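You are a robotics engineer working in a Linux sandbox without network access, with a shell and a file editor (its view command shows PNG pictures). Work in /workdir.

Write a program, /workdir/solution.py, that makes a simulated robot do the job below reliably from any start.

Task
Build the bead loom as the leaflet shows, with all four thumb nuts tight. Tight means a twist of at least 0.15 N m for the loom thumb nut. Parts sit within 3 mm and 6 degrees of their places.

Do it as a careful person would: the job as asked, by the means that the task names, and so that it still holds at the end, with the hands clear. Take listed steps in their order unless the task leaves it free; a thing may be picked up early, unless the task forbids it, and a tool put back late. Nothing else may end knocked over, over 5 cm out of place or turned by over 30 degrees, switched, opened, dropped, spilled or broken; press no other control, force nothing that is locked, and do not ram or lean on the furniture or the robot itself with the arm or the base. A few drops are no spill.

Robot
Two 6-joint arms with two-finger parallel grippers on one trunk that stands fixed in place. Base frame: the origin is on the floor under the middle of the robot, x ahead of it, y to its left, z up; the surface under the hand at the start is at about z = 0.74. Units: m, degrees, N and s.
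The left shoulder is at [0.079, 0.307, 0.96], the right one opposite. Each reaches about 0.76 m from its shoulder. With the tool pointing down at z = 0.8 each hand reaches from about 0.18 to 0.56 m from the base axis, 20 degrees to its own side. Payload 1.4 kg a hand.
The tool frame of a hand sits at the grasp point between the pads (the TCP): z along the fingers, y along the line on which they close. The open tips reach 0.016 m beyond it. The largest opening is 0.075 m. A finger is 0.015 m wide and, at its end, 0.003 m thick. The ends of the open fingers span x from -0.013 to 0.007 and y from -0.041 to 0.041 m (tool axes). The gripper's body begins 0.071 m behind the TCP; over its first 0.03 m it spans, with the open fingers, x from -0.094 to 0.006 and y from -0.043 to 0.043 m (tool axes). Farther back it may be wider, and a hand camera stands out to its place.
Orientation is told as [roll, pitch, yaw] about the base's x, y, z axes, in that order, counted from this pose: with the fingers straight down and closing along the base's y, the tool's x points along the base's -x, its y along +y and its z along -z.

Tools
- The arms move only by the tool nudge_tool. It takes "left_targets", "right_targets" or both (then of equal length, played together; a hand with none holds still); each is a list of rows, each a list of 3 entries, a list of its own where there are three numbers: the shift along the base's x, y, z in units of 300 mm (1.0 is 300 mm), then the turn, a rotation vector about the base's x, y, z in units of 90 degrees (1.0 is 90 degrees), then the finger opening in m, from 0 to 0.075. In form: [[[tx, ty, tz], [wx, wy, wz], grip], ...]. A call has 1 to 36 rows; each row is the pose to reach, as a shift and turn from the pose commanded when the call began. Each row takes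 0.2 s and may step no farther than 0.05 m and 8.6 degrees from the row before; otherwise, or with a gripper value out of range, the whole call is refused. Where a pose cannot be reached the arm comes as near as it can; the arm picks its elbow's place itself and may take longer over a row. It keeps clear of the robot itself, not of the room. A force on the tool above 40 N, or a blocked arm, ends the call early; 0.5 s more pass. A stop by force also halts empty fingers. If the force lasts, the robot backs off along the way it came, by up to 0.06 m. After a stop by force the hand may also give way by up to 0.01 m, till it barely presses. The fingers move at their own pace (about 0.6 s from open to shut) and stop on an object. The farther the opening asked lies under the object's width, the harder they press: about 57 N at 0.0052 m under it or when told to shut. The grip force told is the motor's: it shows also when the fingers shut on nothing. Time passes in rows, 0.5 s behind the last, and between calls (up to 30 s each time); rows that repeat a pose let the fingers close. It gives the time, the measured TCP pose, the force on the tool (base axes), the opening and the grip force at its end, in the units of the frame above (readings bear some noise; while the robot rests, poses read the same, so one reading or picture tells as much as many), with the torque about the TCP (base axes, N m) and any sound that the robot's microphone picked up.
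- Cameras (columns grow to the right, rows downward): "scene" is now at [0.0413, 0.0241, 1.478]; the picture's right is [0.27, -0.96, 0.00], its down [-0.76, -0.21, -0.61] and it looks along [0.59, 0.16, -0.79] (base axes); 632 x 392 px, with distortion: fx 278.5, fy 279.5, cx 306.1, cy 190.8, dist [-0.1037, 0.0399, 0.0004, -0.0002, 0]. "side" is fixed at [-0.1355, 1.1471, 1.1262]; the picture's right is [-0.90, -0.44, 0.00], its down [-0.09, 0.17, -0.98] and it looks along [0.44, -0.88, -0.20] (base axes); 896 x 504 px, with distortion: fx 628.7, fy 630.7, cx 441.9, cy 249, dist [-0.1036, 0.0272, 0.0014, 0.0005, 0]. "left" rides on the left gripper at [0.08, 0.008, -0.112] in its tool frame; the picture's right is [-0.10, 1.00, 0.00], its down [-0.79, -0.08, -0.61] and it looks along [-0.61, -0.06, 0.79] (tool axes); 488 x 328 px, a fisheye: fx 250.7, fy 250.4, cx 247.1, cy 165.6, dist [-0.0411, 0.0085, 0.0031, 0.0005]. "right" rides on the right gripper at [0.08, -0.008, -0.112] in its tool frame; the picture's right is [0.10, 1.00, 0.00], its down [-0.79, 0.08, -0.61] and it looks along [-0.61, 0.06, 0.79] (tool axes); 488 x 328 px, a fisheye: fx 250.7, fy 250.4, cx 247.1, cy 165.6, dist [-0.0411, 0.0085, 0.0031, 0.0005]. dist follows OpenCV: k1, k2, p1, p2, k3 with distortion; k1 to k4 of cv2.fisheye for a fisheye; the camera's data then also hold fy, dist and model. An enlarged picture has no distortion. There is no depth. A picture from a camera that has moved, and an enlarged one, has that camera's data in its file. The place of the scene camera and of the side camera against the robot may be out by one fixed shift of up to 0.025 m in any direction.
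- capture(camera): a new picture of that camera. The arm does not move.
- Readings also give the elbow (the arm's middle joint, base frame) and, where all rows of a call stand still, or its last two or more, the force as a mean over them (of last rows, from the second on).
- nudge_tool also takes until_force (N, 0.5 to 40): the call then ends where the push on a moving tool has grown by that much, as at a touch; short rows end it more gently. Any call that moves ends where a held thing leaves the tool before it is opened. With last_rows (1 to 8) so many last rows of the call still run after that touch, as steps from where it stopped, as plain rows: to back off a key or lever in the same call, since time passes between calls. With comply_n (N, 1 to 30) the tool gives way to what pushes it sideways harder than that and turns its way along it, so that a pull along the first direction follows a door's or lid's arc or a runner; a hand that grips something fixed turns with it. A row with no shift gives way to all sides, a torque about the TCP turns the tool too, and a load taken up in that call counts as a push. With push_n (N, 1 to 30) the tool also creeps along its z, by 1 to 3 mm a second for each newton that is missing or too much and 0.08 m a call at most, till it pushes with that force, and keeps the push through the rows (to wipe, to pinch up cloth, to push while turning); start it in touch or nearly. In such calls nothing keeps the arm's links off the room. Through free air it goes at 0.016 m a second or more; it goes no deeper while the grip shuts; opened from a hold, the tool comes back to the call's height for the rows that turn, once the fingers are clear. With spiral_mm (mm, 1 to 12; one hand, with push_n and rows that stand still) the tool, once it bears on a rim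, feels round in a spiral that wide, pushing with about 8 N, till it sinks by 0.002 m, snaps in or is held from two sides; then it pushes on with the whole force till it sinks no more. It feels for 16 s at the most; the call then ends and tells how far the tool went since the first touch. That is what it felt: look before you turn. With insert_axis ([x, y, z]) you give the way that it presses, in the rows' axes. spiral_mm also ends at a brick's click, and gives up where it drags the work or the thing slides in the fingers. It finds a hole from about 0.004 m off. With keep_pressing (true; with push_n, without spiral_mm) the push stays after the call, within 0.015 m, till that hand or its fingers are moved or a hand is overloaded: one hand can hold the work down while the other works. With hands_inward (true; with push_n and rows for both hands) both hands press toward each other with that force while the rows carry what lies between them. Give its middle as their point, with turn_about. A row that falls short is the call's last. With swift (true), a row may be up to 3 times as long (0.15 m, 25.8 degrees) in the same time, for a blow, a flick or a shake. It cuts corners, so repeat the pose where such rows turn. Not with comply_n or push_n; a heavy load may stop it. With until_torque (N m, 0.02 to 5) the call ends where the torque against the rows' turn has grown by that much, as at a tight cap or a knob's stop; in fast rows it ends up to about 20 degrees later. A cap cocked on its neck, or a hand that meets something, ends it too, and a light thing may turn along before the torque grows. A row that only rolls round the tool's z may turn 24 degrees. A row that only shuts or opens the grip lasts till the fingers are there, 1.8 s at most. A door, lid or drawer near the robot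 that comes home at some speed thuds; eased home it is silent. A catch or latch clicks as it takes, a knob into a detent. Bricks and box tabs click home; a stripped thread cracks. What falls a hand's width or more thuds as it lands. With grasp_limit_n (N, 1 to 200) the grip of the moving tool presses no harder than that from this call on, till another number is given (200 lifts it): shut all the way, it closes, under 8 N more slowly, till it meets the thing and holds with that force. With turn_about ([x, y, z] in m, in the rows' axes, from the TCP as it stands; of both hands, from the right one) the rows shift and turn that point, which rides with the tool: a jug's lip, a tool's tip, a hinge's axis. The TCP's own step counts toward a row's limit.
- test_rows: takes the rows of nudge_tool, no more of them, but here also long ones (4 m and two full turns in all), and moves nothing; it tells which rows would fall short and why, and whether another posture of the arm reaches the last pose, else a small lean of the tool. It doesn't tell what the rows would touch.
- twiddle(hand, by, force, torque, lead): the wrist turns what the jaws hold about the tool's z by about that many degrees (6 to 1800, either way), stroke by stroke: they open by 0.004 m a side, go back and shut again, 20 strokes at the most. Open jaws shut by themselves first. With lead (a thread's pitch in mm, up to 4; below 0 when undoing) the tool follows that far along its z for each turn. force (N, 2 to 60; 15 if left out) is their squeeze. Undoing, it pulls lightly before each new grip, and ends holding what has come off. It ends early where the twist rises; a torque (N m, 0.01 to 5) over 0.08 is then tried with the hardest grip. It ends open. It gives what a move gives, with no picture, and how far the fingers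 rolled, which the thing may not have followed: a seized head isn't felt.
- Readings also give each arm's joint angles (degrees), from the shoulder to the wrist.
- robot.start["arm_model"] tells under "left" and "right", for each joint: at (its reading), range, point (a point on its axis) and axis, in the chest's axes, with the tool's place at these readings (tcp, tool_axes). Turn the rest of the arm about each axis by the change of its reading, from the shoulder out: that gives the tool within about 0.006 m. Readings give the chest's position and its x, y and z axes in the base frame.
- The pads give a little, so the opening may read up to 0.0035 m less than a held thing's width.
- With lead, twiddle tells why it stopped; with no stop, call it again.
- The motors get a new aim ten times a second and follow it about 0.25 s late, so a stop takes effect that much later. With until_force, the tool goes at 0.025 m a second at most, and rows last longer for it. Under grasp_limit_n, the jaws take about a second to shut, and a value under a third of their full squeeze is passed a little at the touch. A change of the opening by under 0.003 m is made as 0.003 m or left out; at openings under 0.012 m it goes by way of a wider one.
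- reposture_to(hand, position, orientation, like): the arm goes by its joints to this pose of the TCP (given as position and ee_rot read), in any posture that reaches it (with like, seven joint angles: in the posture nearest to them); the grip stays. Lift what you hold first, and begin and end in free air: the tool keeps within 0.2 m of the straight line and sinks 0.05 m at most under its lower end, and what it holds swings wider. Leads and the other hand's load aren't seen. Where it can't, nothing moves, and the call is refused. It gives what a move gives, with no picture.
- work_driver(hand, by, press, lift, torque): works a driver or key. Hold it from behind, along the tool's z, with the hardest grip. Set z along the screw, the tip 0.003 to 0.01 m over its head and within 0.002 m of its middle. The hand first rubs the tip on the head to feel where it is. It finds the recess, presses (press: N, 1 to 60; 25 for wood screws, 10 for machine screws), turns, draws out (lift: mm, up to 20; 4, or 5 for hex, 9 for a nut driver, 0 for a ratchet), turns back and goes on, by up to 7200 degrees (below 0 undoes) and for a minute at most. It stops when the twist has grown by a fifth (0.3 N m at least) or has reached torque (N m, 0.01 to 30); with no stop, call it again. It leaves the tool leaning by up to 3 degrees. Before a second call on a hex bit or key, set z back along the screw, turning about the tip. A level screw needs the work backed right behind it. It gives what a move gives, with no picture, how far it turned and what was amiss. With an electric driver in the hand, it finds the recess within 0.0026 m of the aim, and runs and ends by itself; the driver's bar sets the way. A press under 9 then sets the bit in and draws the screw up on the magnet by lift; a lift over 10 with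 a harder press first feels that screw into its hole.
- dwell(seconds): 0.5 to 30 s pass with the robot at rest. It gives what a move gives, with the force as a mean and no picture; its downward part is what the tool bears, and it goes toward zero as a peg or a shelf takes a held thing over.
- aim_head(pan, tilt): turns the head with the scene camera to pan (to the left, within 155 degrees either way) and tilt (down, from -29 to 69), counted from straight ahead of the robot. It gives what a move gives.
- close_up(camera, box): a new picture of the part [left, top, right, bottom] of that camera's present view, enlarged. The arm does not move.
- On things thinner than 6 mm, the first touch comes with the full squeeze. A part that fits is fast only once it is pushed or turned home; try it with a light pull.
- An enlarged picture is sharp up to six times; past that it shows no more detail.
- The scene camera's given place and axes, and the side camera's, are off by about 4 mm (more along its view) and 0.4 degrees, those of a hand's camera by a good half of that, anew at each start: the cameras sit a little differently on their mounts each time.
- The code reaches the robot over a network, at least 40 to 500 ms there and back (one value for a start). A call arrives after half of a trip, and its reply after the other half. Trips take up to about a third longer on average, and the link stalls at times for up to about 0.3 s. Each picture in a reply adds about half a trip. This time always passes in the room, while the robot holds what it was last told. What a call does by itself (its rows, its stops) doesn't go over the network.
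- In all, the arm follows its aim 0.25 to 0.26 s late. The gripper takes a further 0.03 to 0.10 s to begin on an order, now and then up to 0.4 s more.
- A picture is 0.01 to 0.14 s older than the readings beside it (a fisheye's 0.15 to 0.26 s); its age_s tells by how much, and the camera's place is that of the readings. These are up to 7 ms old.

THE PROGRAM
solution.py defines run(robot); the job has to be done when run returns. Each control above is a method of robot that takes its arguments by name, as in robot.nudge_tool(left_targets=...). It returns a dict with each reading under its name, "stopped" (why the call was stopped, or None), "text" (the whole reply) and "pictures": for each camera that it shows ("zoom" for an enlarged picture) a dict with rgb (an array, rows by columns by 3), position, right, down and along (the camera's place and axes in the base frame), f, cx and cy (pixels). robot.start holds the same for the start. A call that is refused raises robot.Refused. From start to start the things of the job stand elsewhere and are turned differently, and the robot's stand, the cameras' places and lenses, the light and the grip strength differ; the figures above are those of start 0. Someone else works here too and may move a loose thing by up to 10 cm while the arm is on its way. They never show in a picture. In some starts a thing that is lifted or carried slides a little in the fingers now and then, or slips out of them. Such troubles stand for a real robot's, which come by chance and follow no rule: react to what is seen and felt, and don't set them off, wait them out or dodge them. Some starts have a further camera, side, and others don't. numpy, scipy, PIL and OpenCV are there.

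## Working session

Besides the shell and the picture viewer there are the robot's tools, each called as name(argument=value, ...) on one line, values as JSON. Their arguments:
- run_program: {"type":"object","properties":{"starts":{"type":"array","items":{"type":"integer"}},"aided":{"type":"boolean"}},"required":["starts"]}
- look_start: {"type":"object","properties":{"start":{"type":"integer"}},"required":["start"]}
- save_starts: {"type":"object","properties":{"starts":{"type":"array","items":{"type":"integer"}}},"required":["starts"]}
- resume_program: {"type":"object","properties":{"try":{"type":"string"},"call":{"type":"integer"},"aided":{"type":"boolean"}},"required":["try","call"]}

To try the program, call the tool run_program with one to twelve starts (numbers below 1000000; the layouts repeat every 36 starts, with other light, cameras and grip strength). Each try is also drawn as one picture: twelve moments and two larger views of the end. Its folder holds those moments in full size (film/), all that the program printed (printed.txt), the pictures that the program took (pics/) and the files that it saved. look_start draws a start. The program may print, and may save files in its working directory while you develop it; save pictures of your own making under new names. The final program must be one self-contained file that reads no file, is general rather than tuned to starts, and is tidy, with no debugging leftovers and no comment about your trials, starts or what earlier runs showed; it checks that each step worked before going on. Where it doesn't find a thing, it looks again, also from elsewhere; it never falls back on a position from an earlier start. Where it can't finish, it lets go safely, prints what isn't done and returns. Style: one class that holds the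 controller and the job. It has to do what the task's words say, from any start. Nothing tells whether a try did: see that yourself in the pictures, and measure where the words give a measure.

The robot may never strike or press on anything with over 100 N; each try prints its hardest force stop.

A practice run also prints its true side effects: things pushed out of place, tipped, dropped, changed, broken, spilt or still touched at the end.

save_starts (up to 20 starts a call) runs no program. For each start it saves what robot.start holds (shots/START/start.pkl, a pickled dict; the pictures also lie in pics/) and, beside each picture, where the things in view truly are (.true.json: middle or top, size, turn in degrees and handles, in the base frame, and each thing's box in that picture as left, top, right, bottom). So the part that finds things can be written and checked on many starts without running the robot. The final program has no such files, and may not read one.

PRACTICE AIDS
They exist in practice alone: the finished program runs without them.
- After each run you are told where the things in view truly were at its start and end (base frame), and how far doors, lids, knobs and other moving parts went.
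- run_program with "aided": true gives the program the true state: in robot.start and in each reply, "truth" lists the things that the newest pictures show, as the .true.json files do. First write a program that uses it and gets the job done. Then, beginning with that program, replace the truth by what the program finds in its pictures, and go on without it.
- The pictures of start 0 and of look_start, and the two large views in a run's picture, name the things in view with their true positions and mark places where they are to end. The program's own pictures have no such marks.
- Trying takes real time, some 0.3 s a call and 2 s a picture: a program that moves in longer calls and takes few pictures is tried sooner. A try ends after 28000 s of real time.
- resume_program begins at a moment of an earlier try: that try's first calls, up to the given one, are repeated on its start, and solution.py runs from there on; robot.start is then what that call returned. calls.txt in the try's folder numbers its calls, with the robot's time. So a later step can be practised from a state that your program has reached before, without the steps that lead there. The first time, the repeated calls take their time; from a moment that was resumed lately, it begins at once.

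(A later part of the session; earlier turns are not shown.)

View /workdir/tmp/m0.png

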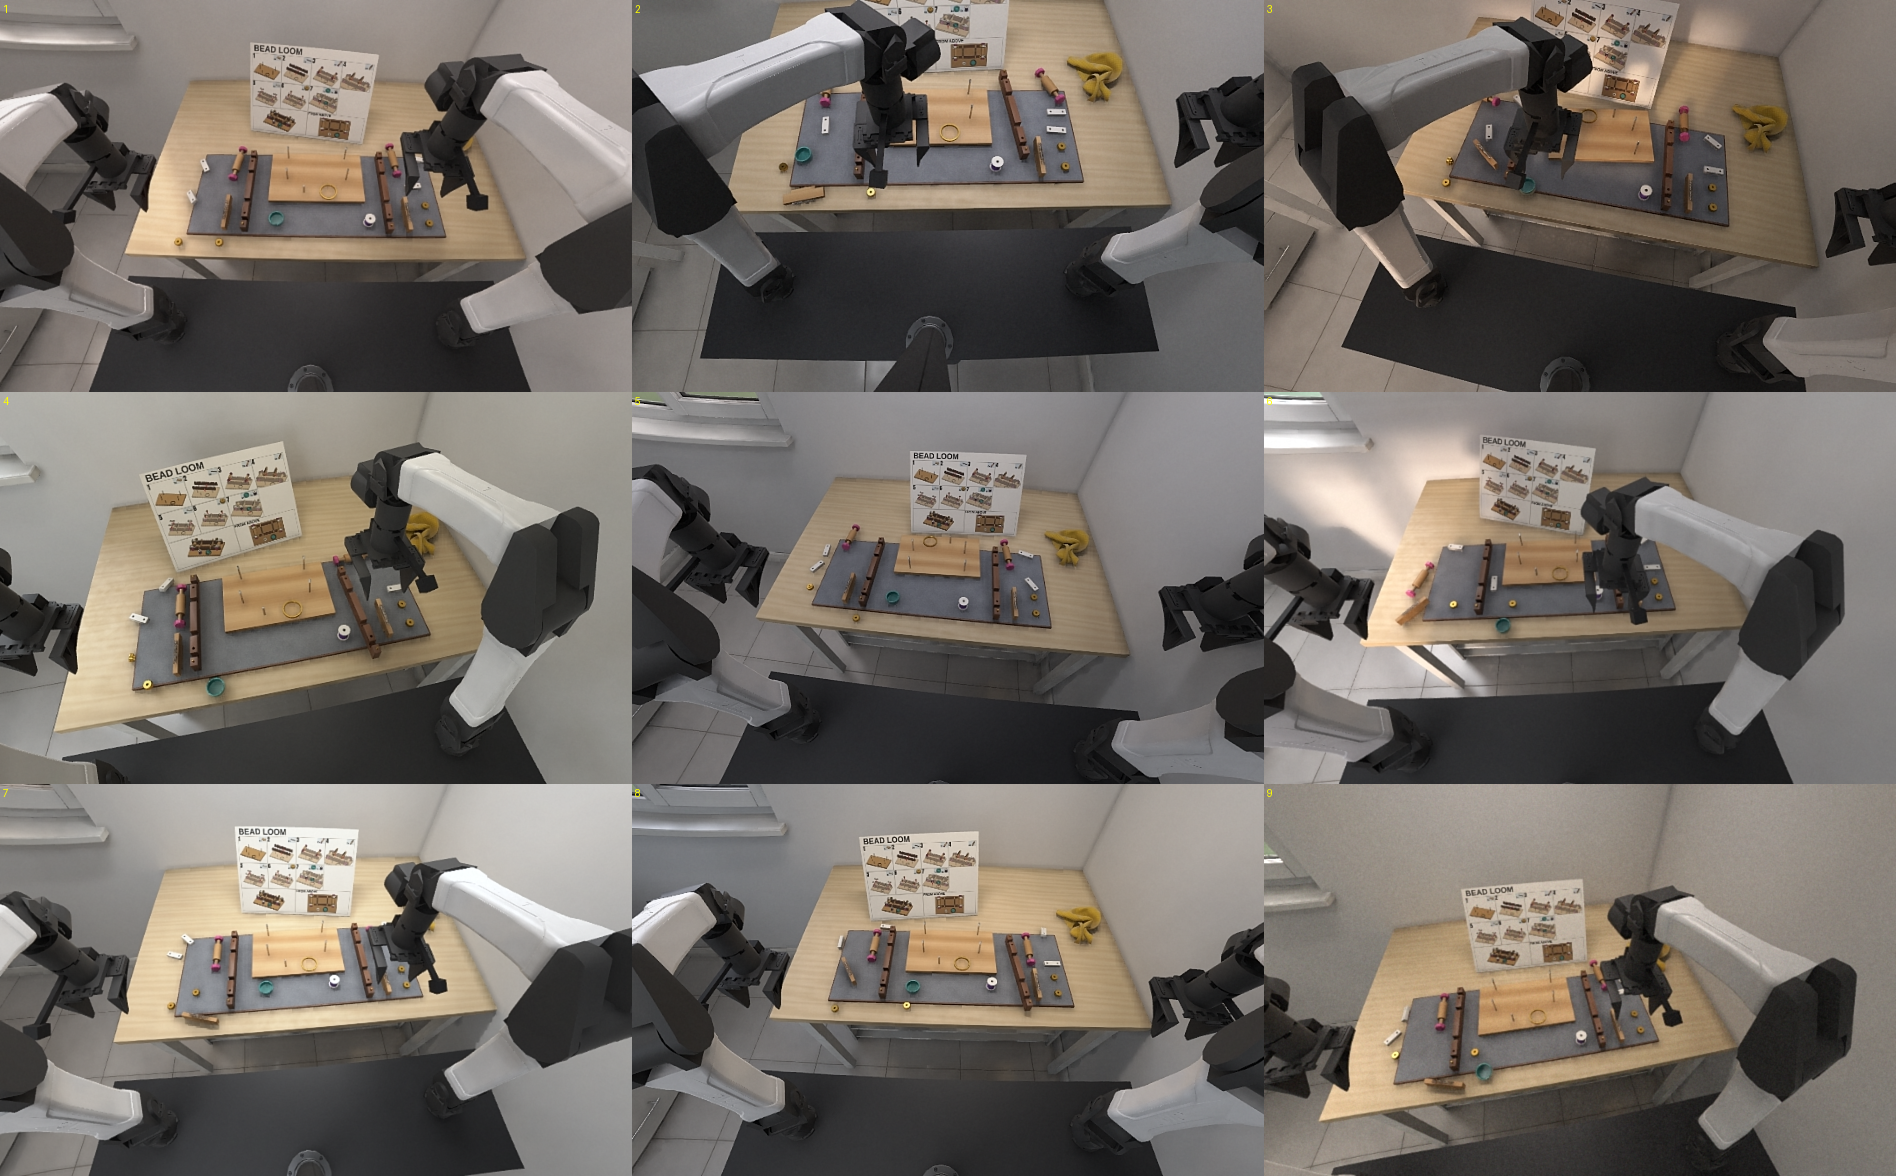

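View /workdir/tmp/m1.png

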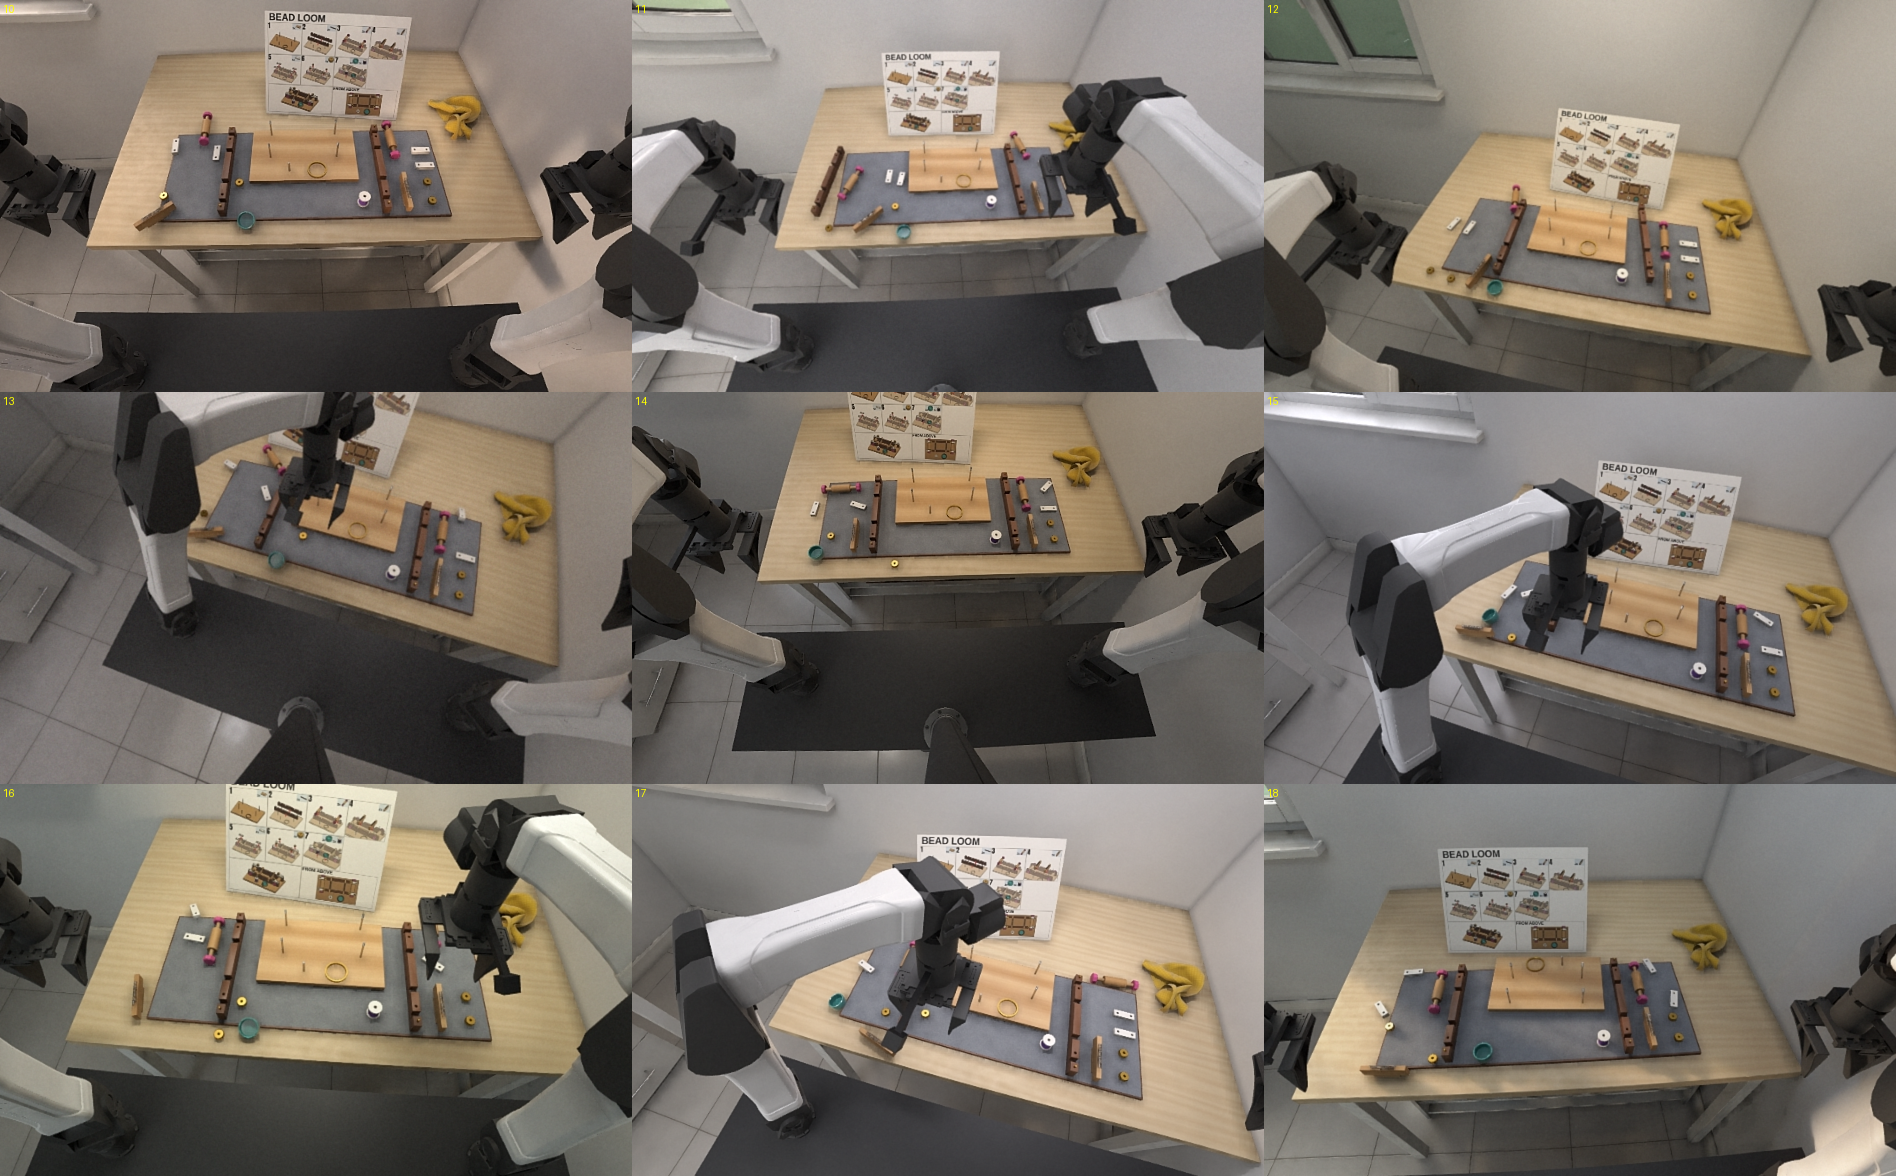

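```bash
cd /workdir; python3 - <<'EOF'
import json,glob
ab={'loom base':'BASE','side rail':'rail','warp roller':'roll','spring comb':'comb','bearing block':'blk','thread spool':'spool','seed bead dish':'dish','loom thumb nut':'nut'}
for s in range(20):
    D={}
    for f in glob.glob(f'shots/{s}/pics/*.true.json'):
        for t in json.load(open(f))['things']:
            D[(t['name'],tuple(t['centre']))]=t
    print(s,len(D),'; '.join(f"{ab.get(k[0],k[0])} {int(t['centre'][0]*1000)},{int(t['centre'][1]*1000)},{int(t['centre'][2]*1000)} y{t['yaw']:.0f}"+(f" T{t['tilt']}" if t['tilt'] else '') for k,t in sorted(D.items())))
    ks=set(kk for t in D.values() for kk in t)
print(ks)
EOF
```

```text
0 16 blk 470,-364,756 y-90; blk 526,-364,756 y-90; blk 541,413,746 y92; blk 587,343,756 y-162; BASE 513,-18,788 y-90; nut 345,352,757 y-59; nut 353,-358,757 y0; nut 358,262,757 y79; dish 288,98,750 y-58; rail 463,194,772 y0; rail 476,-229,772 y-175; comb 301,240,760 y-178; comb 377,-288,770 y-90; spool 365,-146,766 y-11; roll 528,252,764 y-90; roll 627,-315,761 y-50 T6
1 16 blk 435,380,753 y-143 T19; blk 483,-332,756 y-81; blk 556,363,756 y30; blk 595,-373,756 y-103; BASE 513,-18,788 y-90; nut 287,389,747 y6; nut 289,266,747 y161; nut 353,-358,757 y0; dish 361,102,760 y-90; rail 463,-230,772 y0; rail 463,194,772 y0; comb 377,-288,770 y-90; comb 377,252,770 y-90; spool 358,-173,766 y-90; roll 563,247,763 y82 T1; roll 586,-282,763 y-87 T1
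2 16 blk 466,-353,756 y85; blk 491,293,756 y5; blk 526,-364,756 y-90; blk 644,389,746 y-15; BASE 513,-18,788 y-90; nut 291,151,747 y25; nut 353,-358,757 y0; nut 369,398,747 y27; dish 396,339,760 y-33; rail 468,183,772 y0; rail 518,-234,772 y-173; comb 286,329,746 y11 T90; comb 377,-288,770 y-90; spool 358,-173,766 y-90; roll 620,-359,762 y-72 T7; roll 623,306,762 y-85 T11
3 16 blk 520,-314,756 y-90; blk 524,351,756 y18; blk 620,-315,756 y-128; blk 662,293,756 y53; BASE 580,21,788 y100; nut 341,420,747 y-93; nut 403,-308,757 y0; nut 409,435,750 y-4 T90; dish 369,190,760 y31; rail 513,-180,772 y0; rail 513,244,772 y0; comb 427,-238,770 y-90; comb 441,330,770 y-38; spool 408,-123,766 y-90; roll 660,420,763 y-20 T9; roll 672,-226,762 y89 T7
4 16 blk 470,-364,756 y-90; blk 511,370,756 y64; blk 604,-368,756 y7; blk 617,301,755 y-23 T19; BASE 513,-18,788 y-90; nut 315,327,757 y129; nut 353,-358,757 y0; nut 399,380,750 y-18 T67; dish 282,163,750 y-166; rail 419,-227,772 y-176; rail 473,209,772 y-179; comb 377,-288,770 y-90; comb 377,252,770 y-90; spool 358,-173,766 y-90; roll 528,252,764 y-90; roll 603,-274,764 y-177
5 16 blk 566,-255,756 y-145; blk 572,514,746 y-31; blk 652,506,746 y-173; blk 701,-248,756 y72; BASE 661,74,787 y92 T1; nut 381,306,747 y-94; nut 453,-258,757 y0; nut 481,504,747 y58 T180; dish 461,202,760 y-90; rail 563,-130,772 y0; rail 563,294,772 y0; comb 477,-188,770 y-90; comb 477,352,770 y-90; spool 461,-26,766 y122; roll 689,-176,763 y-83 T1; roll 717,424,763 y-90 T8
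6 16 blk 532,209,756 y1; blk 570,-314,756 y-90; blk 698,367,756 y77; blk 699,-314,756 y127; BASE 613,32,788 y-90; nut 452,144,757 y54; nut 453,-308,757 y0; nut 457,327,757 y165; dish 383,169,750 y-56; rail 563,-180,772 y0; rail 563,244,772 y0; comb 440,451,761 y-133 T2; comb 477,-238,770 y-90; spool 475,-117,766 y48; roll 565,463,754 y-107; roll 628,-238,764 y-90
7 16 blk 510,-382,756 y89; blk 594,409,746 y69; blk 645,-355,756 y-167; blk 653,368,756 y45; BASE 563,-18,788 y-90; nut 399,386,747 y77; nut 403,-358,757 y0; nut 434,308,757 y-151; dish 430,87,760 y83; rail 513,-230,772 y0; rail 513,194,772 y0; comb 345,283,761 y-14 T1; comb 427,-288,770 y-90; spool 432,-126,766 y149; roll 578,-288,764 y-90; roll 578,252,764 y-90
8 16 blk 570,-364,756 y-90; blk 650,385,749 y-177 T90; blk 718,-364,755 y164 T18; blk 733,223,746 y83; BASE 613,-18,788 y-90; nut 384,340,747 y100; nut 402,117,747 y-36; nut 453,-358,757 y0; dish 461,102,760 y-90; rail 533,-237,772 y-174; rail 563,194,772 y0; comb 477,-288,770 y-90; comb 511,317,770 y-58; spool 478,-146,766 y96; roll 628,-288,764 y-90; roll 628,252,764 y-90
9 16 blk 516,458,746 y-42; blk 557,-304,756 y95; blk 599,433,750 y1 T34; blk 610,-327,756 y-67; BASE 563,32,788 y-90; nut 403,-308,757 y0; nut 418,190,757 y169; nut 451,433,747 y97; dish 357,162,758 y-27 T27; rail 513,-180,772 y0; rail 513,244,772 y0; comb 336,269,760 y166; comb 427,-238,770 y-90; spool 408,-123,766 y-90; roll 578,302,764 y-90; roll 641,-237,763 y96 T1
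10 16 blk 570,-364,756 y-90; blk 626,-364,756 y-90; blk 627,236,756 y1; blk 658,366,756 y-174; BASE 613,-18,788 y-90; nut 453,-358,757 y0; nut 483,362,757 y-121; nut 521,159,757 y-113; dish 407,131,758 y44 T26; rail 563,-230,772 y0; rail 563,194,772 y0; comb 417,366,770 y38; comb 477,-288,770 y-90; spool 458,-173,766 y-90; roll 663,-279,763 y-87 T1; roll 725,283,762 y95 T7
11 16 blk 570,-414,756 y-90; blk 577,109,756 y-10; blk 590,151,756 y174; blk 626,-414,756 y-90; BASE 613,-68,788 y-90; nut 405,333,747 y-43; nut 453,-408,757 y0; nut 468,124,757 y167; dish 381,95,750 y-156; rail 563,-280,772 y0; rail 590,363,762 y171; comb 420,204,770 y-138; comb 477,-338,770 y-90; spool 467,-184,766 y-104; roll 565,280,764 y67; roll 711,-335,763 y-80 T10
12 16 blk 567,444,756 y169; blk 570,-264,756 y-90; blk 580,512,746 y165; blk 626,-264,756 y-90; BASE 613,82,788 y-90; nut 386,425,747 y-94; nut 398,500,747 y-161; nut 453,-258,757 y0; dish 383,285,750 y93; rail 563,294,772 y0; rail 616,-126,772 y-174; comb 416,342,770 y-105; comb 477,-188,770 y-90; spool 477,-61,766 y29; roll 628,-188,764 y-90; roll 722,334,762 y167 T94
13 16 blk 470,-314,756 y-90; blk 502,288,756 y-146; blk 579,440,752 y64 T13; blk 615,-290,755 y-3 T21; BASE 513,32,788 y-90; nut 353,-308,757 y0; nut 387,444,747 y-39; nut 394,137,757 y-91; dish 303,183,757 y-174 T22; rail 463,-180,772 y0; rail 463,244,772 y0; comb 319,403,770 y21; comb 377,-238,770 y-90; spool 358,-123,766 y-90; roll 528,-238,764 y-90; roll 632,309,761 y-26 T104
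14 16 blk 570,-364,756 y-90; blk 599,257,756 y68; blk 603,407,746 y-7; blk 664,-377,756 y-44; BASE 613,-18,788 y-90; nut 386,130,747 y107; nut 453,-358,757 y0; nut 484,331,757 y165; dish 425,368,760 y-157; rail 563,-230,772 y0; rail 563,194,772 y0; comb 477,-288,770 y-90; comb 477,252,770 y-90; spool 458,-173,766 y-90; roll 628,-288,764 y-90; roll 671,321,763 y0 T1
15 16 blk 567,366,756 y163; blk 570,-364,756 y-90; blk 581,304,756 y125; blk 672,-351,756 y60; BASE 613,-18,788 y-90; nut 423,234,757 y-58; nut 425,297,757 y140; nut 453,-358,757 y0; dish 472,381,757 y74 T23; rail 563,-230,772 y0; rail 617,209,772 y-180; comb 413,397,766 y3 T11; comb 477,-288,770 y-90; spool 458,-173,766 y-90; roll 628,-288,764 y-90; roll 727,261,762 y-48 T110
16 16 blk 501,-291,756 y51; blk 535,307,756 y81; blk 628,330,752 y-151 T14; blk 632,-374,749 y99 T90; BASE 513,-18,788 y-90; nut 288,196,747 y0; nut 353,-358,757 y0; nut 365,156,757 y-8; dish 306,130,758 y164 T25; rail 463,-230,772 y0; rail 463,194,772 y0; comb 360,402,760 y-75; comb 377,-288,770 y-90; spool 363,-141,766 y-53; roll 528,252,764 y-90; roll 612,-302,763 y88 T9
17 16 blk 471,-366,756 y-91; blk 490,359,756 y66; blk 527,-367,756 y-91; blk 604,371,755 y-150 T25; BASE 520,-21,788 y-91; nut 354,-358,757 y-1; nut 366,250,757 y-64; nut 390,149,757 y-130; dish 360,390,755 y-171 T16; rail 467,-232,772 y-1; rail 474,192,772 y-1; comb 282,241,760 y162; comb 380,-288,770 y-91; spool 392,-166,766 y-31; roll 540,249,764 y-91; roll 635,-347,754 y-176 T45
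18 16 blk 570,-326,756 y165; blk 587,454,746 y-141; blk 690,-285,756 y-164; blk 705,390,756 y93; BASE 644,8,788 y87; nut 429,280,757 y35; nut 453,-308,757 y0; nut 523,409,757 y-111; dish 439,162,760 y96; rail 563,-180,772 y0; rail 563,244,772 y0; comb 403,388,760 y-2; comb 477,-238,770 y-90; spool 458,-123,766 y-90; roll 628,-238,764 y-90; roll 628,302,764 y-90
19 16 blk 470,-314,756 y-90; blk 477,356,756 y129; blk 619,397,754 y115 T24; blk 630,-303,749 y-95 T90; BASE 513,32,788 y-90; nut 304,181,749 y32 T56; nut 353,-308,757 y0; nut 390,414,757 y-135; dish 318,458,750 y-21; rail 463,244,772 y0; rail 504,-177,772 y-1; comb 285,344,760 y176; comb 377,-238,770 y-90; spool 358,-123,766 y-90; roll 528,302,764 y-90; roll 573,-312,763 y-176 T1
{'size', 'yaw', 'tilt', 'name', 'foot_top_z', 'centre', 'box'}
```

```bash
cd /workdir; mkdir -p dev; cat > dev/kin.py <<'EOF'
import numpy as np
from scipy.spatial.transform import Rotation as Rot
DOWN=np.diag([-1.,1.,-1.])
def pose(R=None,p=None):
    T=np.eye(4)
    if R is not None: T[:3,:3]=R
    if p is not None: T[:3,3]=p
    return T
def rv(v): return Rot.from_rotvec(v).as_matrix()
def rx(d): return rv([np.radians(d),0,0])
def ry(d): return rv([0,np.radians(d),0])
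def rz(d): return rv([0,0,np.radians(d)])
def tool(r,h): return pose(Rot.from_euler('xyz',r[h+'_ee_rot'],degrees=True).as_matrix()@DOWN,r[h+'_position'])
def fk_poe(m,q):
    T=np.eye(4)
    for i in range(7):
        a=np.array(m['axis'][i]);p=np.array(m['point'][i])
        R=rv(a*np.radians(q[i]-m['at'][i]))
        T=T@pose(R,p-R@p)
    T=T@pose(np.array(m['tool_axes']).T,m['tcp']);T[2,3]+=.96
    return T
EOF
python3 - <<'EOF'
import sys,pickle;sys.path.insert(0,'dev')
from kin import *
np.set_printoptions(precision=4,suppress=True)
for s in (0,1,2,5):
  d=pickle.load(open(f'shots/{s}/start.pkl','rb'))
  for h in ('left','right'):
    m=d['arm_model'][h]
    q=[0,0,0,90,90,90,0]
    T=np.eye(4);out=[]
    for i in range(7):
        a=np.array(m['axis'][i]);p=np.array(m['point'][i])
        out.append(((T@np.r_[p,1])[:3],T[:3,:3]@a))
        R=rv(a*np.radians(q[i]-m['at'][i]));T=T@pose(R,p-R@p)
    if s==0:
        for o in out: print(*o)
    print(s,h,fk_poe(m,q)[:3].ravel())
    c=d['pictures'][h];Tt=tool(d,h)
    C=pose(np.array([c['right'],c['down'],c['along']]).T,c['position'])
    print('   cam',(np.linalg.inv(Tt)@C)[:3].T.ravel())
EOF
cat > solution.py <<'EOF'
import sys,os,time
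import numpy as np
sys.path.insert(0,'/workdir/dev')
def run(robot):
    print(os.getcwd(),os.listdir('/workdir'),os.cpu_count())
    t=time.time()
    rows=[[[0.1*k/3,0,0],[0,0,0],0.075] for k in range(1,4)]
    r=robot.nudge_tool(left_targets=rows)
    print(time.time()-t,r.keys(),list(r['pictures']));print(r['text']);t=time.time()
    r=robot.dwell(seconds=1.0)
    print(time.time()-t,r.keys());print(r['text']);t=time.time()
    r=robot.test_rows(left_targets=[[[1.2,0,0],[0,0,0],0.075]])
    print(time.time()-t,r.keys());print(r['text']);t=time.time()
    r=robot.capture(camera='left')
    print(time.time()-t,r.keys());print(r['text']);t=time.time()
    r=robot.aim_head(pan=0,tilt=55)
    print(time.time()-t,r.keys());print(r['text']);t=time.time()
    r=robot.close_up(camera='left',box=[122,82,366,246])
    print(time.time()-t,r.keys(),r['pictures']['zoom']['rgb'].shape);print(r['text']);t=time.time()
    r=robot.close_up(camera='side',box=[300,120,500,280])
    print(time.time()-t,r.keys(),r['pictures']['zoom']['rgb'].shape);print(r['text']);t=time.time()
EOF
```

```text
[ 0.06    0.3    -0.0409] [ 0.  0. -1.]
[ 0.08    0.2999 -0.    ] [-0.  1.  0.]
[ 0.08    0.2999 -0.    ] [0. 0. 0.]
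[0.08  0.3   0.264] [-0.  1. -0.]
[0.325 0.3   0.324] [-0.  1.  0.]
[0.3645 0.3    0.2499] [ 1.      0.     -0.0001]
[0.325  0.3    0.2147] [0.0002 0.0001 1.    ]
0 left [-1.     -0.0001 -0.0002  0.281  -0.      1.     -0.0001  0.2999  0.0001
 -0.0001 -1.      1.0437]
   cam [-0.0981  0.9951  0.0009 -0.7871 -0.077  -0.6118 -0.6089 -0.0607  0.7909
  0.0791  0.0085 -0.1126]
[ 0.06   -0.3    -0.0409] [0. 0. 1.]
[ 0.08 -0.3   0.  ] [-0.0001  1.      0.    ]
[ 0.08 -0.3   0.  ] [0. 0. 0.]
[ 0.08  -0.3    0.264] [-0.0001  1.     -0.    ]
[ 0.325  -0.2999  0.324 ] [-0.0001  1.     -0.    ]
[ 0.3645 -0.3     0.25  ] [-1.     -0.0001 -0.0002]
[ 0.325  -0.2999  0.2147] [ 0.0001  0.0001 -1.    ]
0 right [-1.      0.      0.0001  0.281  -0.      1.      0.0001 -0.3    -0.0001
  0.0001 -1.      1.0438]
   cam [ 0.0968  0.9953  0.0011 -0.7878  0.0774 -0.6111 -0.6084  0.0583  0.7916
  0.0798 -0.0076 -0.1121]
1 left [-1.     -0.0001  0.      0.281  -0.0001  1.      0.      0.3     0.
  0.     -1.      1.0437]
   cam [-0.0966  0.9953 -0.002  -0.7871 -0.0777 -0.6119 -0.6092 -0.0575  0.7909
  0.0802  0.0083 -0.1124]
1 right [-1.      0.      0.0001  0.281   0.      1.     -0.     -0.3    -0.0001
 -0.     -1.      1.0437]
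   cam [ 0.0983  0.9952 -0.002  -0.7869  0.0764 -0.6124 -0.6093  0.0619  0.7905
  0.0795 -0.0081 -0.112 ]
2 left [-1.     -0.      0.0001  0.281  -0.      1.     -0.      0.3    -0.0001
 -0.     -1.      1.0437]
   cam [-0.0988  0.9951  0.0005 -0.7862 -0.0777 -0.6131 -0.61   -0.0609  0.79
  0.0787  0.0074 -0.1124]
2 right [-1.      0.0001  0.0001  0.281   0.0002  1.      0.     -0.3    -0.
  0.     -1.      1.0437]
   cam [ 0.097   0.9953 -0.0004 -0.7869  0.0764 -0.6123 -0.6094  0.0597  0.7906
  0.0799 -0.0075 -0.1123]
5 left [-1.     -0.      0.0001  0.281   0.      1.      0.0001  0.3    -0.0001
  0.0001 -1.      1.0437]
   cam [-0.0973  0.9953  0.0005 -0.7862 -0.0766 -0.6132 -0.6103 -0.0602  0.7899
  0.0796  0.0069 -0.1123]
5 right [-1.      0.0001  0.      0.281   0.0001  1.      0.     -0.3     0.
  0.     -1.      1.0436]
   cam [ 0.097   0.9953  0.0004 -0.7867  0.077  -0.6124 -0.6095  0.0591  0.7905
  0.0793 -0.0076 -0.1123]
```

run_program(starts=[0])

```text
start 0: the program ran to its end; ended at 7 s after 7 calls; force stops 0; side effects: none; picture: runs/003_start0/film.png
truly, at the start (base frame, m): loom base middle [0.513, -0.018, 0.788], turned -90.0 degrees; side rail middle [0.463, 0.194, 0.772], turned 0.0 degrees; warp roller middle [0.528, 0.252, 0.764], turned -90.0 degrees; spring comb middle [0.301, 0.24, 0.76], turned -178.0 degrees; side rail middle [0.476, -0.229, 0.772], turned -175.0 degrees; warp roller middle [0.627, -0.315, 0.761], turned -50.0 degrees; spring comb middle [0.377, -0.288, 0.77], turned -90.0 degrees; bearing block middle [0.541, 0.413, 0.746], turned 92.0 degrees; bearing block middle [0.587, 0.343, 0.756], turned -162.0 degrees; bearing block middle [0.47, -0.364, 0.756], turned -90.0 degrees; bearing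 block middle [0.526, -0.364, 0.756], turned -90.0 degrees; thread spool middle [0.365, -0.146, 0.766], turned -11.0 degrees; seed bead dish middle [0.288, 0.098, 0.75], turned -58.0 degrees; loom thumb nut middle [0.345, 0.352, 0.757], turned -59.0 degrees; loom thumb nut middle [0.358, 0.262, 0.757], turned 79.0 degrees; loom thumb nut middle [0.353, -0.358, 0.757], turned 0.0 degrees
truly, at the end (base frame, m): loom base middle [0.513, -0.018, 0.788], turned -90.0 degrees; side rail middle [0.463, 0.194, 0.772], turned 0.0 degrees; warp roller middle [0.528, 0.252, 0.764], turned -90.0 degrees; spring comb middle [0.301, 0.24, 0.76], turned -178.0 degrees; side rail middle [0.476, -0.229, 0.772], turned -175.0 degrees; warp roller middle [0.627, -0.315, 0.761], turned -50.0 degrees; spring comb middle [0.377, -0.288, 0.77], turned -90.0 degrees; bearing block middle [0.541, 0.413, 0.746], turned 92.0 degrees; bearing block middle [0.587, 0.343, 0.756], turned -162.0 degrees; bearing block middle [0.47, -0.364, 0.756], turned -90.0 degrees; bearing block middle [0.526, -0.364, 0.756], turned -90.0 degrees; thread spool middle [0.365, -0.146, 0.766], turned -11.0 degrees; seed bead dish middle [0.288, 0.098, 0.75], turned -58.0 degrees; loom thumb nut middle [0.345, 0.352, 0.757], turned -59.0 degrees; loom thumb nut middle [0.358, 0.262, 0.757], turned 79.0 degrees; loom thumb nut middle [0.353, -0.358, 0.757], turned 0.0 degrees
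ce: [-1.7, 0.3, 0.1]
left_mean force: [-1.21, -0.15, -0.53]
left_moment: [0.0, -0.01, 0.01]
left_grip_width: 0.0749
left_grip_force: 0.0
left_joint angles: [-19.3, 11.9, 0.0, 94.9, 72.9, 90.7, -19.3]
left_elbow: [0.1302, 0.3249, 1.2181]
right_position: [0.3173, -0.2351, 0.9701]
right_ee_rot: [0.4, -0.2, 0.0]
right_wrist_force: [-0.5, 0.3, -0.6]
right_mean force: [0.18, -0.13, 0.05]
right_moment: [0.0, -0.03, -0.01]
right_grip_width: 0.0749
right_grip_force: 0.1
right_joint angles: [12.0, 7.6, 0.0, 98.7, 73.4, 89.7, 12.0]
right_elbow: [0.1139, -0.2889, 1.2221]
chest position: [-0.0002, 0.0001, 0.96]
chest axes: [[1.0, 0.0, 0.0], [0.0, 1.0, 0.0], [0.0, 0.0, 1.0]]
head pan, tilt: [15.4, 52.5]
0.6193490028381348 dict_keys(['stopped', 'text', 'left hand would fall short', 'pictures'])
left hand would fall short: row 1 (row 1: joint 4 at its end (1 is at the shoulder); short by 0.236 m and 0.0 degrees; no clear posture reaches the last pose from here)
1.0967485904693604 dict_keys(['stopped', 'text', 'taken', 'pictures'])
taken
1.6200034618377686 dict_keys(['stopped', 'text', 't', 'left_position', 'left_ee_rot', 'left_wrist_force', 'left_moment', 'left_grip_width', 'left_grip_force', 'left_joint angles', 'left_elbow', 'right_position', 'right_ee_rot', 'right_wrist_force', 'right_moment', 'right_grip_width', 'right_grip_force', 'right_joint angles', 'right_elbow', 'chest position', 'chest axes', 'head pan, tilt', 'pictures'])
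t: 5.6
left_position: [0.3247, 0.4103, 0.9647]
left_ee_rot: [0.8, -0.1, 0.1]
left_wrist_force: [-1.2, 1.0, -0.5]
left_moment: [-0.02, -0.04, -0.03]
left_grip_width: 0.0749
left_grip_force: 0.0
left_joint angles: [-19.3, 11.9, 0.0, 94.9, 72.9, 90.7, -19.3]
left_elbow: [0.1302, 0.3249, 1.2181]
right_position: [0.3173, -0.2351, 0.9701]
right_ee_rot: [0.4, -0.2, 0.1]
right_wrist_force: [-0.3, -0.3, -0.3]
right_moment: [-0.01, 0.0, 0.01]
right_grip_width: 0.0749
right_grip_force: 0.1
right_joint angles: [12.0, 7.6, 0.0, 98.7, 73.4, 89.7, 12.0]
right_elbow: [0.1139, -0.2889, 1.2221]
chest position: [-0.0002, 0.0001, 0.96]
chest axes: [[1.0, 0.0, 0.0], [0.0, 1.0, 0.0], [0.0, 0.0, 1.0]]
head pan, tilt: [0.1, 54.9]
1.3493342399597168 dict_keys(['stopped', 'text', '1.73 times; it has an f, cx and cy of its own', 'pictures']) (488, 488, 3)
1.73 times; it has an f, cx and cy of its own
1.4788353443145752 dict_keys(['stopped', 'text', '3.14 times; it has an f, cx and cy of its own', 'pictures']) (506, 896, 3)
3.14 times; it has an f, cx and cy of its own
```

```bash
cd /workdir; head -c 2500 runs/003_start0/printed.txt; ls runs/003_start0/pics; cat runs/003_start0/calls.txt
```

```text
/workdir/runs/003_start0 ['shots', 'solution.py', 'dev', 'tmp', 'pics', 'start0', 'runs'] 2
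1.0806870460510254 dict_keys(['stopped', 'text', 't', 'left_position', 'left_ee_rot', 'left_wrist_force', 'left_moment', 'left_grip_width', 'left_grip_force', 'left_joint angles', 'left_elbow', 'right_position', 'right_ee_rot', 'right_wrist_force', 'right_moment', 'right_grip_width', 'right_grip_force', 'right_joint angles', 'right_elbow', "left joints allow a turn about the tool's z of", 'chest position', 'chest axes', 'head pan, tilt', 'pictures']) []
t: 1.3
left_position: [0.3244, 0.4103, 0.9646]
left_ee_rot: [0.8, -0.1, 0.1]
left_wrist_force: [-1.6, -0.3, -0.7]
left_moment: [0.01, -0.05, -0.05]
left_grip_width: 0.0749
left_grip_force: 0.0
left_joint angles: [-19.3, 11.9, 0.0, 94.9, 72.9, 90.7, -19.3]
left_elbow: [0.1302, 0.3249, 1.2181]
right_position: [0.3173, -0.2351, 0.9701]
right_ee_rot: [0.4, -0.2, 0.0]
right_wrist_force: [0.1, 0.4, 0.6]
right_moment: [-0.01, 0.02, 0.03]
right_grip_width: 0.0749
right_grip_force: 0.1
right_joint angles: [12.0, 7.6, 0.0, 98.7, 73.4, 89.7, 12.0]
right_elbow: [0.1139, -0.2889, 1.2221]
left joints allow a turn about the tool's z of: [100.0, -140.0]
chest position: [-0.0002, 0.0001, 0.96]
chest axes: [[1.0, 0.0, 0.0], [0.0, 1.0, 0.0], [0.0, 0.0, 1.0]]
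head pan, tilt: [15.4, 52.5]
1.2966394424438477 dict_keys(['stopped', 'text', 't', 'left_position', 'left_ee_rot', 'left_wrist_force', 'left_mean force', 'left_moment', 'left_grip_width', 'left_grip_force', 'left_joint angles', 'left_elbow', 'right_position', 'right_ee_rot', 'right_wrist_force', 'right_mean force', 'right_moment', 'right_grip_width', 'right_grip_force', 'right_joint angles', 'right_elbow', 'chest position', 'chest axes', 'head pan, tilt', 'pictures'])
t: 3.2
left_position: [0.3246, 0.4104, 0.9646]
left_ee_rot: [0.8, -0.1, 0.1]
left_wrist_force: [-1.7, 0.3, 0.1]
left_mean force: [-1.21, -0.15, -0.53]
left_moment: [0.0, -0.01, 0.01]
left_grip_width: 0.0749
left_grip_force: 0.0
left_joint angles: [-19.3, 11.9, 0.0, 94.9, 72.9, 90.7, -19.3]
left_elbow: [0.1302, 0.3249, 1.2181]
right_position: [0.3173, -0.2351, 0.9701]
right_ee_rot: [0.4, -0.2, 0.0]
right_wrist_force: [-0.5, 0.3, -0.6]
right_mean force: [0.18, -0.13, 0.05]
right_moment: [0.0, -0.03, -0.01]
right_grip_width: 0.0749
right_grip_force: 0.1
right_joint angles: [12.0, 7.6, 0.0, 98.7, 73.4, 89.7, 12.0]
right_elbow: [0.1139, -0.2889, 1.2221]
chest position: [-0.0002, 0.0001, 0.96]
chest axes: [[1.0, 0.0, 0.0], 000_left.json
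000_left.png
000_right.json
000_right.png
000_scene.json
000_scene.png
000_side.json
000_side.png
004_left.json
004_left.png
007_zoom.json
007_zoom.png
008_zoom.json
008_zoom.png
1 1.3 s nudge_tool
2 3.2 s dwell
3 3.6 s test_rows
4 3.9 s capture
5 5.6 s aim_head
6 6.0 s close_up
7 6.5 s close_up
```

```bash
cd /workdir; cat runs/003_start0/pics/007_zoom.json; cat >> dev/kin.py <<'EOF'

SIDE={'left':1,'right':-1}
LIM=np.array([[-148,148],[-88,118],[2,175],[-88,88],[-88,88],[-118,118]],float)
def fk(h,q):
    yaw,a,b,c,al,ro=q
    Y=rz(yaw)
    p=np.array([.02,0,0])+ry(a)@[0,0,.264]+ry(a+b-90)@[.245,0,.06]
    W=ry(a+b+c-180)
    p=p+W@[0,0,-.0741]
    R=W@rx(al)@rz(ro)@DOWN
    p=p+R@[.044,0,.1662]
    return pose(Y@R,Y@p+[.06,.3*SIDE[h],.96])
def ik(h,T):
    R=T[:3,:3]
    w=T[:3,3]-R@[.044,0,.1662]-[.06,.3*SIDE[h],.96]
    yaw=np.degrees(np.arctan2(w[1],w[0]))
    be,al,ro=Rot.from_matrix(rz(-yaw)@R@DOWN).as_euler('YXZ',degrees=True)
    x=np.hypot(w[0],w[1])-.02+.0741*np.sin(np.radians(be));z=w[2]+.0741*np.cos(np.radians(be))
    L1,L2=.264,np.hypot(.245,.06);d=np.hypot(x,z)
    c=(d*d-L1*L1-L2*L2)/(2*L1*L2)
    if abs(c)>1: return None
    e=np.arccos(c)
    a=np.degrees(np.arctan2(x,z)-np.arctan2(L2*np.sin(e),L1+L2*np.cos(e)))
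    b=np.degrees(e+np.arctan2(.06,.245))
    return np.array([yaw,a,b,be+180-a-b,al,ro])
def joints(r,h):
    j=r[h+'_joint angles'];s=SIDE[h]
    return np.array([-s*j[0],j[1],j[3],j[4],s*(j[5]-90),s*j[6]])
def ok(q,m=0): return q is not None and (q>=LIM[:,0]+m).all() and (q<=LIM[:,1]-m).all()
EOF
cat > dev/rb.py <<'EOF'
import pickle,sys,time
from kin import *
import cv2
np.set_printoptions(precision=4,suppress=True,linewidth=200)
class Cam:
    def __init__(s,d):
        s.d=d;s.T=pose(np.array([d['right'],d['down'],d['along']]).T,d['position'])
        u,_,vt=np.linalg.svd(s.T[:3,:3]);s.T[:3,:3]=u@vt
        s.f=d['f'];s.fy=d.get('fy',d['f']);s.cx=d['cx'];s.cy=d['cy'];s.dist=d.get('dist');s.model=d.get('model')
    def proj(s,P,T=None):
        T=s.T if T is None else T
        c=(np.atleast_2d(P)-T[:3,3])@T[:3,:3]
        x=c[:,:2]/c[:,2:]
        if s.model=='fisheye':
            r=np.linalg.norm(x,axis=1,keepdims=True)+1e-12;t=np.arctan(r);k=s.dist
            x=x/r*t*(1+k[0]*t**2+k[1]*t**4+k[2]*t**6+k[3]*t**8)
        elif s.model=='radial':
            k=s.dist;r2=(x*x).sum(1,keepdims=True)
            x=x*(1+k[0]*r2+k[1]*r2*r2)+np.c_[2*k[2]*x[:,0]*x[:,1]+k[3]*(r2[:,0]+2*x[:,0]**2),k[2]*(r2[:,0]+2*x[:,1]**2)+2*k[3]*x[:,0]*x[:,1]]
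        return x*[s.f,s.fy]+[s.cx,s.cy]
class B:
    def __init__(s,robot):
        s.robot=robot;s.r=robot.start;s.log=[]
        s.cmd={h:tool(s.r,h) for h in SIDE};s.grip={h:.075 for h in SIDE}
        s.cam={k:Cam(v) for k,v in s.r['pictures'].items()}
        s.mount={h:np.linalg.inv(tool(s.r,h))@s.cam[h].T for h in SIDE if h in s.cam}
    def call(s,name,**kw):
        r=getattr(s.robot,name)(**kw)
        if 'left_position' in r: s.r=r
        s.log.append((name,kw,{k:(v if k!='pictures' else {c:{a:b for a,b in p.items() if a!='rgb'} for c,p in v.items()}) for k,v in r.items()},{h:s.cmd[h].copy() for h in SIDE}))
        if r.get('stopped'): print('STOP',len(s.log),name,r['stopped'])
        return r
    def rows(s,h,Ts,grip=None,**kw):
        if grip is not None: s.grip[h]=grip
        for i in range(0,len(Ts),36):
            C=s.cmd[h];ch=Ts[i:i+36]
            rows=[[list((T[:3,3]-C[:3,3])/.3),list(Rot.from_matrix(T[:3,:3]@C[:3,:3].T).as_rotvec()/(np.pi/2)),s.grip[h]] for T in ch]
            s.cmd[h]=ch[-1].copy()
            r=s.call('nudge_tool',**{h+'_targets':rows},**kw)
            if r['stopped']: s.cmd[h]=tool(r,h);break
        return r
    def line(s,h,T,grip=None,step=.04,hold=0,**kw):
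        C=s.cmd[h];w=Rot.from_matrix(T[:3,:3]@C[:3,:3].T).as_rotvec();d=T[:3,3]-C[:3,3]
        n=max(1,int(np.ceil(max(np.linalg.norm(d)/step,np.degrees(np.linalg.norm(w))/8))))
        return s.rows(h,[pose(rv(w*k/n)@C[:3,:3],C[:3,3]+d*k/n) for k in list(range(1,n+1))+[n]*hold],grip,**kw)
    def jmove(s,h,T,grip=None,hold=0):
        q0=ik(h,s.cmd[h]);q1=ik(h,T)
        assert ok(q1),(q1,T)
        for n in range(1,200):
            Ts=[fk(h,q0+(q1-q0)*k/n) for k in range(n+1)]
            if all(np.linalg.norm(a[:3,3]-b[:3,3])<.048 and Rot.from_matrix(a[:3,:3].T@b[:3,:3]).magnitude()<np.radians(8.3) for a,b in zip(Ts,Ts[1:])): break
        return s.rows(h,Ts[1:]+[T]*hold,grip)
    def zoom(s,c,P,half):
        T=tool(s.r,c)@s.mount[c] if c in SIDE else None
        u=s.cam[c].proj(P,T)[0];H,W=s.cam[c].d['rgb'].shape[:2]
        hy=half if c in SIDE else half*.6
        box=[max(0,u[0]-half),max(0,u[1]-hy),min(W,u[0]+half),min(H,u[1]+hy)]
        r=s.call('close_up',camera=c,box=[float(b) for b in box]);print('pic',len(s.log),c,P)
        return r['pictures']['zoom']
    def save(s): pickle.dump(s.log,open('log.pkl','wb'))
def aim(h,p,yaw=None,tilt=0):
    if yaw is None: yaw=np.degrees(np.arctan2(p[1]-.3*SIDE[h],p[0]-.06))
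    return pose(rz(yaw)@ry(-tilt)@DOWN,p)
EOF
python3 - <<'EOF'
import sys,pickle;sys.path.insert(0,'dev')
from rb import *
d=pickle.load(open(f'shots/0/start.pkl','rb'))
for h in SIDE:
    print(joints(d,h),ik(h,tool(d,h)),fk(h,joints(d,h))[:3,3],d[h+'_position'])
for z in (.755,.8,.83,.86):
  for tilt in (0,10,20,30,40,50):
    o=[]
    for roll in (0,45,90,115):
        best=0
        for x in np.arange(.2,.9,.002):
            q=ik('left',pose(ry(-tilt)@rz(roll)@DOWN,[.06+x,.3,z]))
            if ok(q) and q[2]>25: best=x
        o.append(round(best,3))
    print(z,tilt,o)
EOF
cat > solution.py <<'EOF'
import sys
sys.path.insert(0,'/workdir/dev')
from rb import *
def run(robot):
    b=B(robot)
    for P,half in [([.463,.194,.772],90),([.513,-.018,.788],110),([.528,.252,.764],70),([.301,.24,.76],70),([.34,.41,1.0],120),([.31,.41,1.0],70)]:
        b.zoom('side',np.array(P),half)
    for h,P,yaws,half,dz in [('left',[.541,.413,.746],[0,60],50,.07),('left',[.345,.352,.757],[0],40,.06),('left',[.301,.24,.76],[0,-70],90,.07),('left',[.288,.098,.75],[-40],60,.07),
                     ('left',[.528,.252,.764],[0,-80],100,.07),('left',[.36,.194,.78],[-90,0],70,.07),('left',[.463,.194,.78],[-90],110,.07),('left',[.56,.194,.78],[-90],70,.07),
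                     ('right',[.365,-.146,.766],[20],50,.07),('right',[.377,-.288,.77],[0,80],90,.07),('right',[.45,-.06,.77],[20],70,.11),('right',[.5,-.115,.80],[20],60,.08)]:
        for yaw in yaws:
            for tilt in (0,10,20,30):
                T=aim(h,np.array(P)+[0,0,dz],yaw,tilt)
                T[:3,3]+=rz(yaw)@[.03-.001*tilt,0,0]
                if ok(ik(h,T),2): break
            else: print('no',P,yaw);continue
            U=b.cmd[h].copy();U[2,3]=max(.89,U[2,3]);b.line(h,U)
            U=T.copy();U[2,3]=max(.89,U[2,3])
            b.jmove(h,U if ok(ik(h,U)) else T)
            b.line(h,T,hold=2)
            print(P,yaw,tilt,'err',(tool(b.r,h)[:3,3]-T[:3,3])*1000,b.r[h+'_wrist_force'])
            b.call('capture',camera=h)
            b.zoom(h,np.array(P),half)
        if P[0]==.56: b.jmove('left',aim('left',[.3,.45,.96]))
    b.save()
EOF
```

```text
{"position": [0.2451, 0.4173, 1.0774], "right": [0.0967, 0.9953, 0.0127], "down": [0.7864, -0.0842, 0.6119], "along": [0.6101, -0.0491, -0.7909], "f": 434.1, "cx": 251.4, "cy": 247.3, "age_s": 0.225}[ 21.    6.1 101.6  72.2   0.7 -20.8] [ 20.9346   6.1225 101.585   72.2305   0.7254 -20.8362] [0.2955 0.4093 0.965 ] [0.2955, 0.4091, 0.965]
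[ 12.1   7.6  98.7  73.4   0.3 -12. ] [ 12.003    7.6155  98.6728  73.4335   0.3501 -11.9031] [ 0.3171 -0.2346  0.97  ] [0.3172, -0.235, 0.9701]
0.755 0 [np.float64(0.488), np.float64(0.5), np.float64(0.53), np.float64(0.548)]
0.755 10 [np.float64(0.53), np.float64(0.542), np.float64(0.572), np.float64(0.59)]
0.755 20 [np.float64(0.572), np.float64(0.584), np.float64(0.612), np.float64(0.63)]
0.755 30 [np.float64(0.614), np.float64(0.624), np.float64(0.652), np.float64(0.668)]
0.755 40 [np.float64(0.654), np.float64(0.662), np.float64(0.686), np.float64(0.698)]
0.755 50 [np.float64(0.688), np.float64(0.696), np.float64(0.712), np.float64(0.724)]
0.8 0 [np.float64(0.482), np.float64(0.494), np.float64(0.524), np.float64(0.544)]
0.8 10 [np.float64(0.524), np.float64(0.536), np.float64(0.566), np.float64(0.586)]
0.8 20 [np.float64(0.568), np.float64(0.58), np.float64(0.608), np.float64(0.628)]
0.8 30 [np.float64(0.61), np.float64(0.622), np.float64(0.648), np.float64(0.666)]
0.8 40 [np.float64(0.65), np.float64(0.66), np.float64(0.684), np.float64(0.7)]
0.8 50 [np.float64(0.688), np.float64(0.696), np.float64(0.716), np.float64(0.728)]
0.83 0 [np.float64(0.476), np.float64(0.488), np.float64(0.518), np.float64(0.538)]
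0.83 10 [np.float64(0.518), np.float64(0.53), np.float64(0.562), np.float64(0.58)]
0.83 20 [np.float64(0.562), np.float64(0.574), np.float64(0.604), np.float64(0.624)]
0.83 30 [np.float64(0.604), np.float64(0.616), np.float64(0.646), np.float64(0.662)]
0.83 40 [np.float64(0.646), np.float64(0.658), np.float64(0.682), np.float64(0.698)]
0.83 50 [np.float64(0.686), np.float64(0.694), np.float64(0.714), np.float64(0.728)]
0.86 0 [np.float64(0.47), np.float64(0.482), np.float64(0.512), np.float64(0.53)]
0.86 10 [np.float64(0.51), np.float64(0.522), np.float64(0.554), np.float64(0.574)]
0.86 20 [np.float64(0.554), np.float64(0.566), np.float64(0.598), np.float64(0.616)]
0.86 30 [np.float64(0.598), np.float64(0.61), np.float64(0.64), np.float64(0.658)]
0.86 40 [np.float64(0.642), np.float64(0.652), np.float64(0.678), np.float64(0.694)]
0.86 50 [np.float64(0.68), np.float64(0.69), np.float64(0.712), np.float64(0.726)]
```

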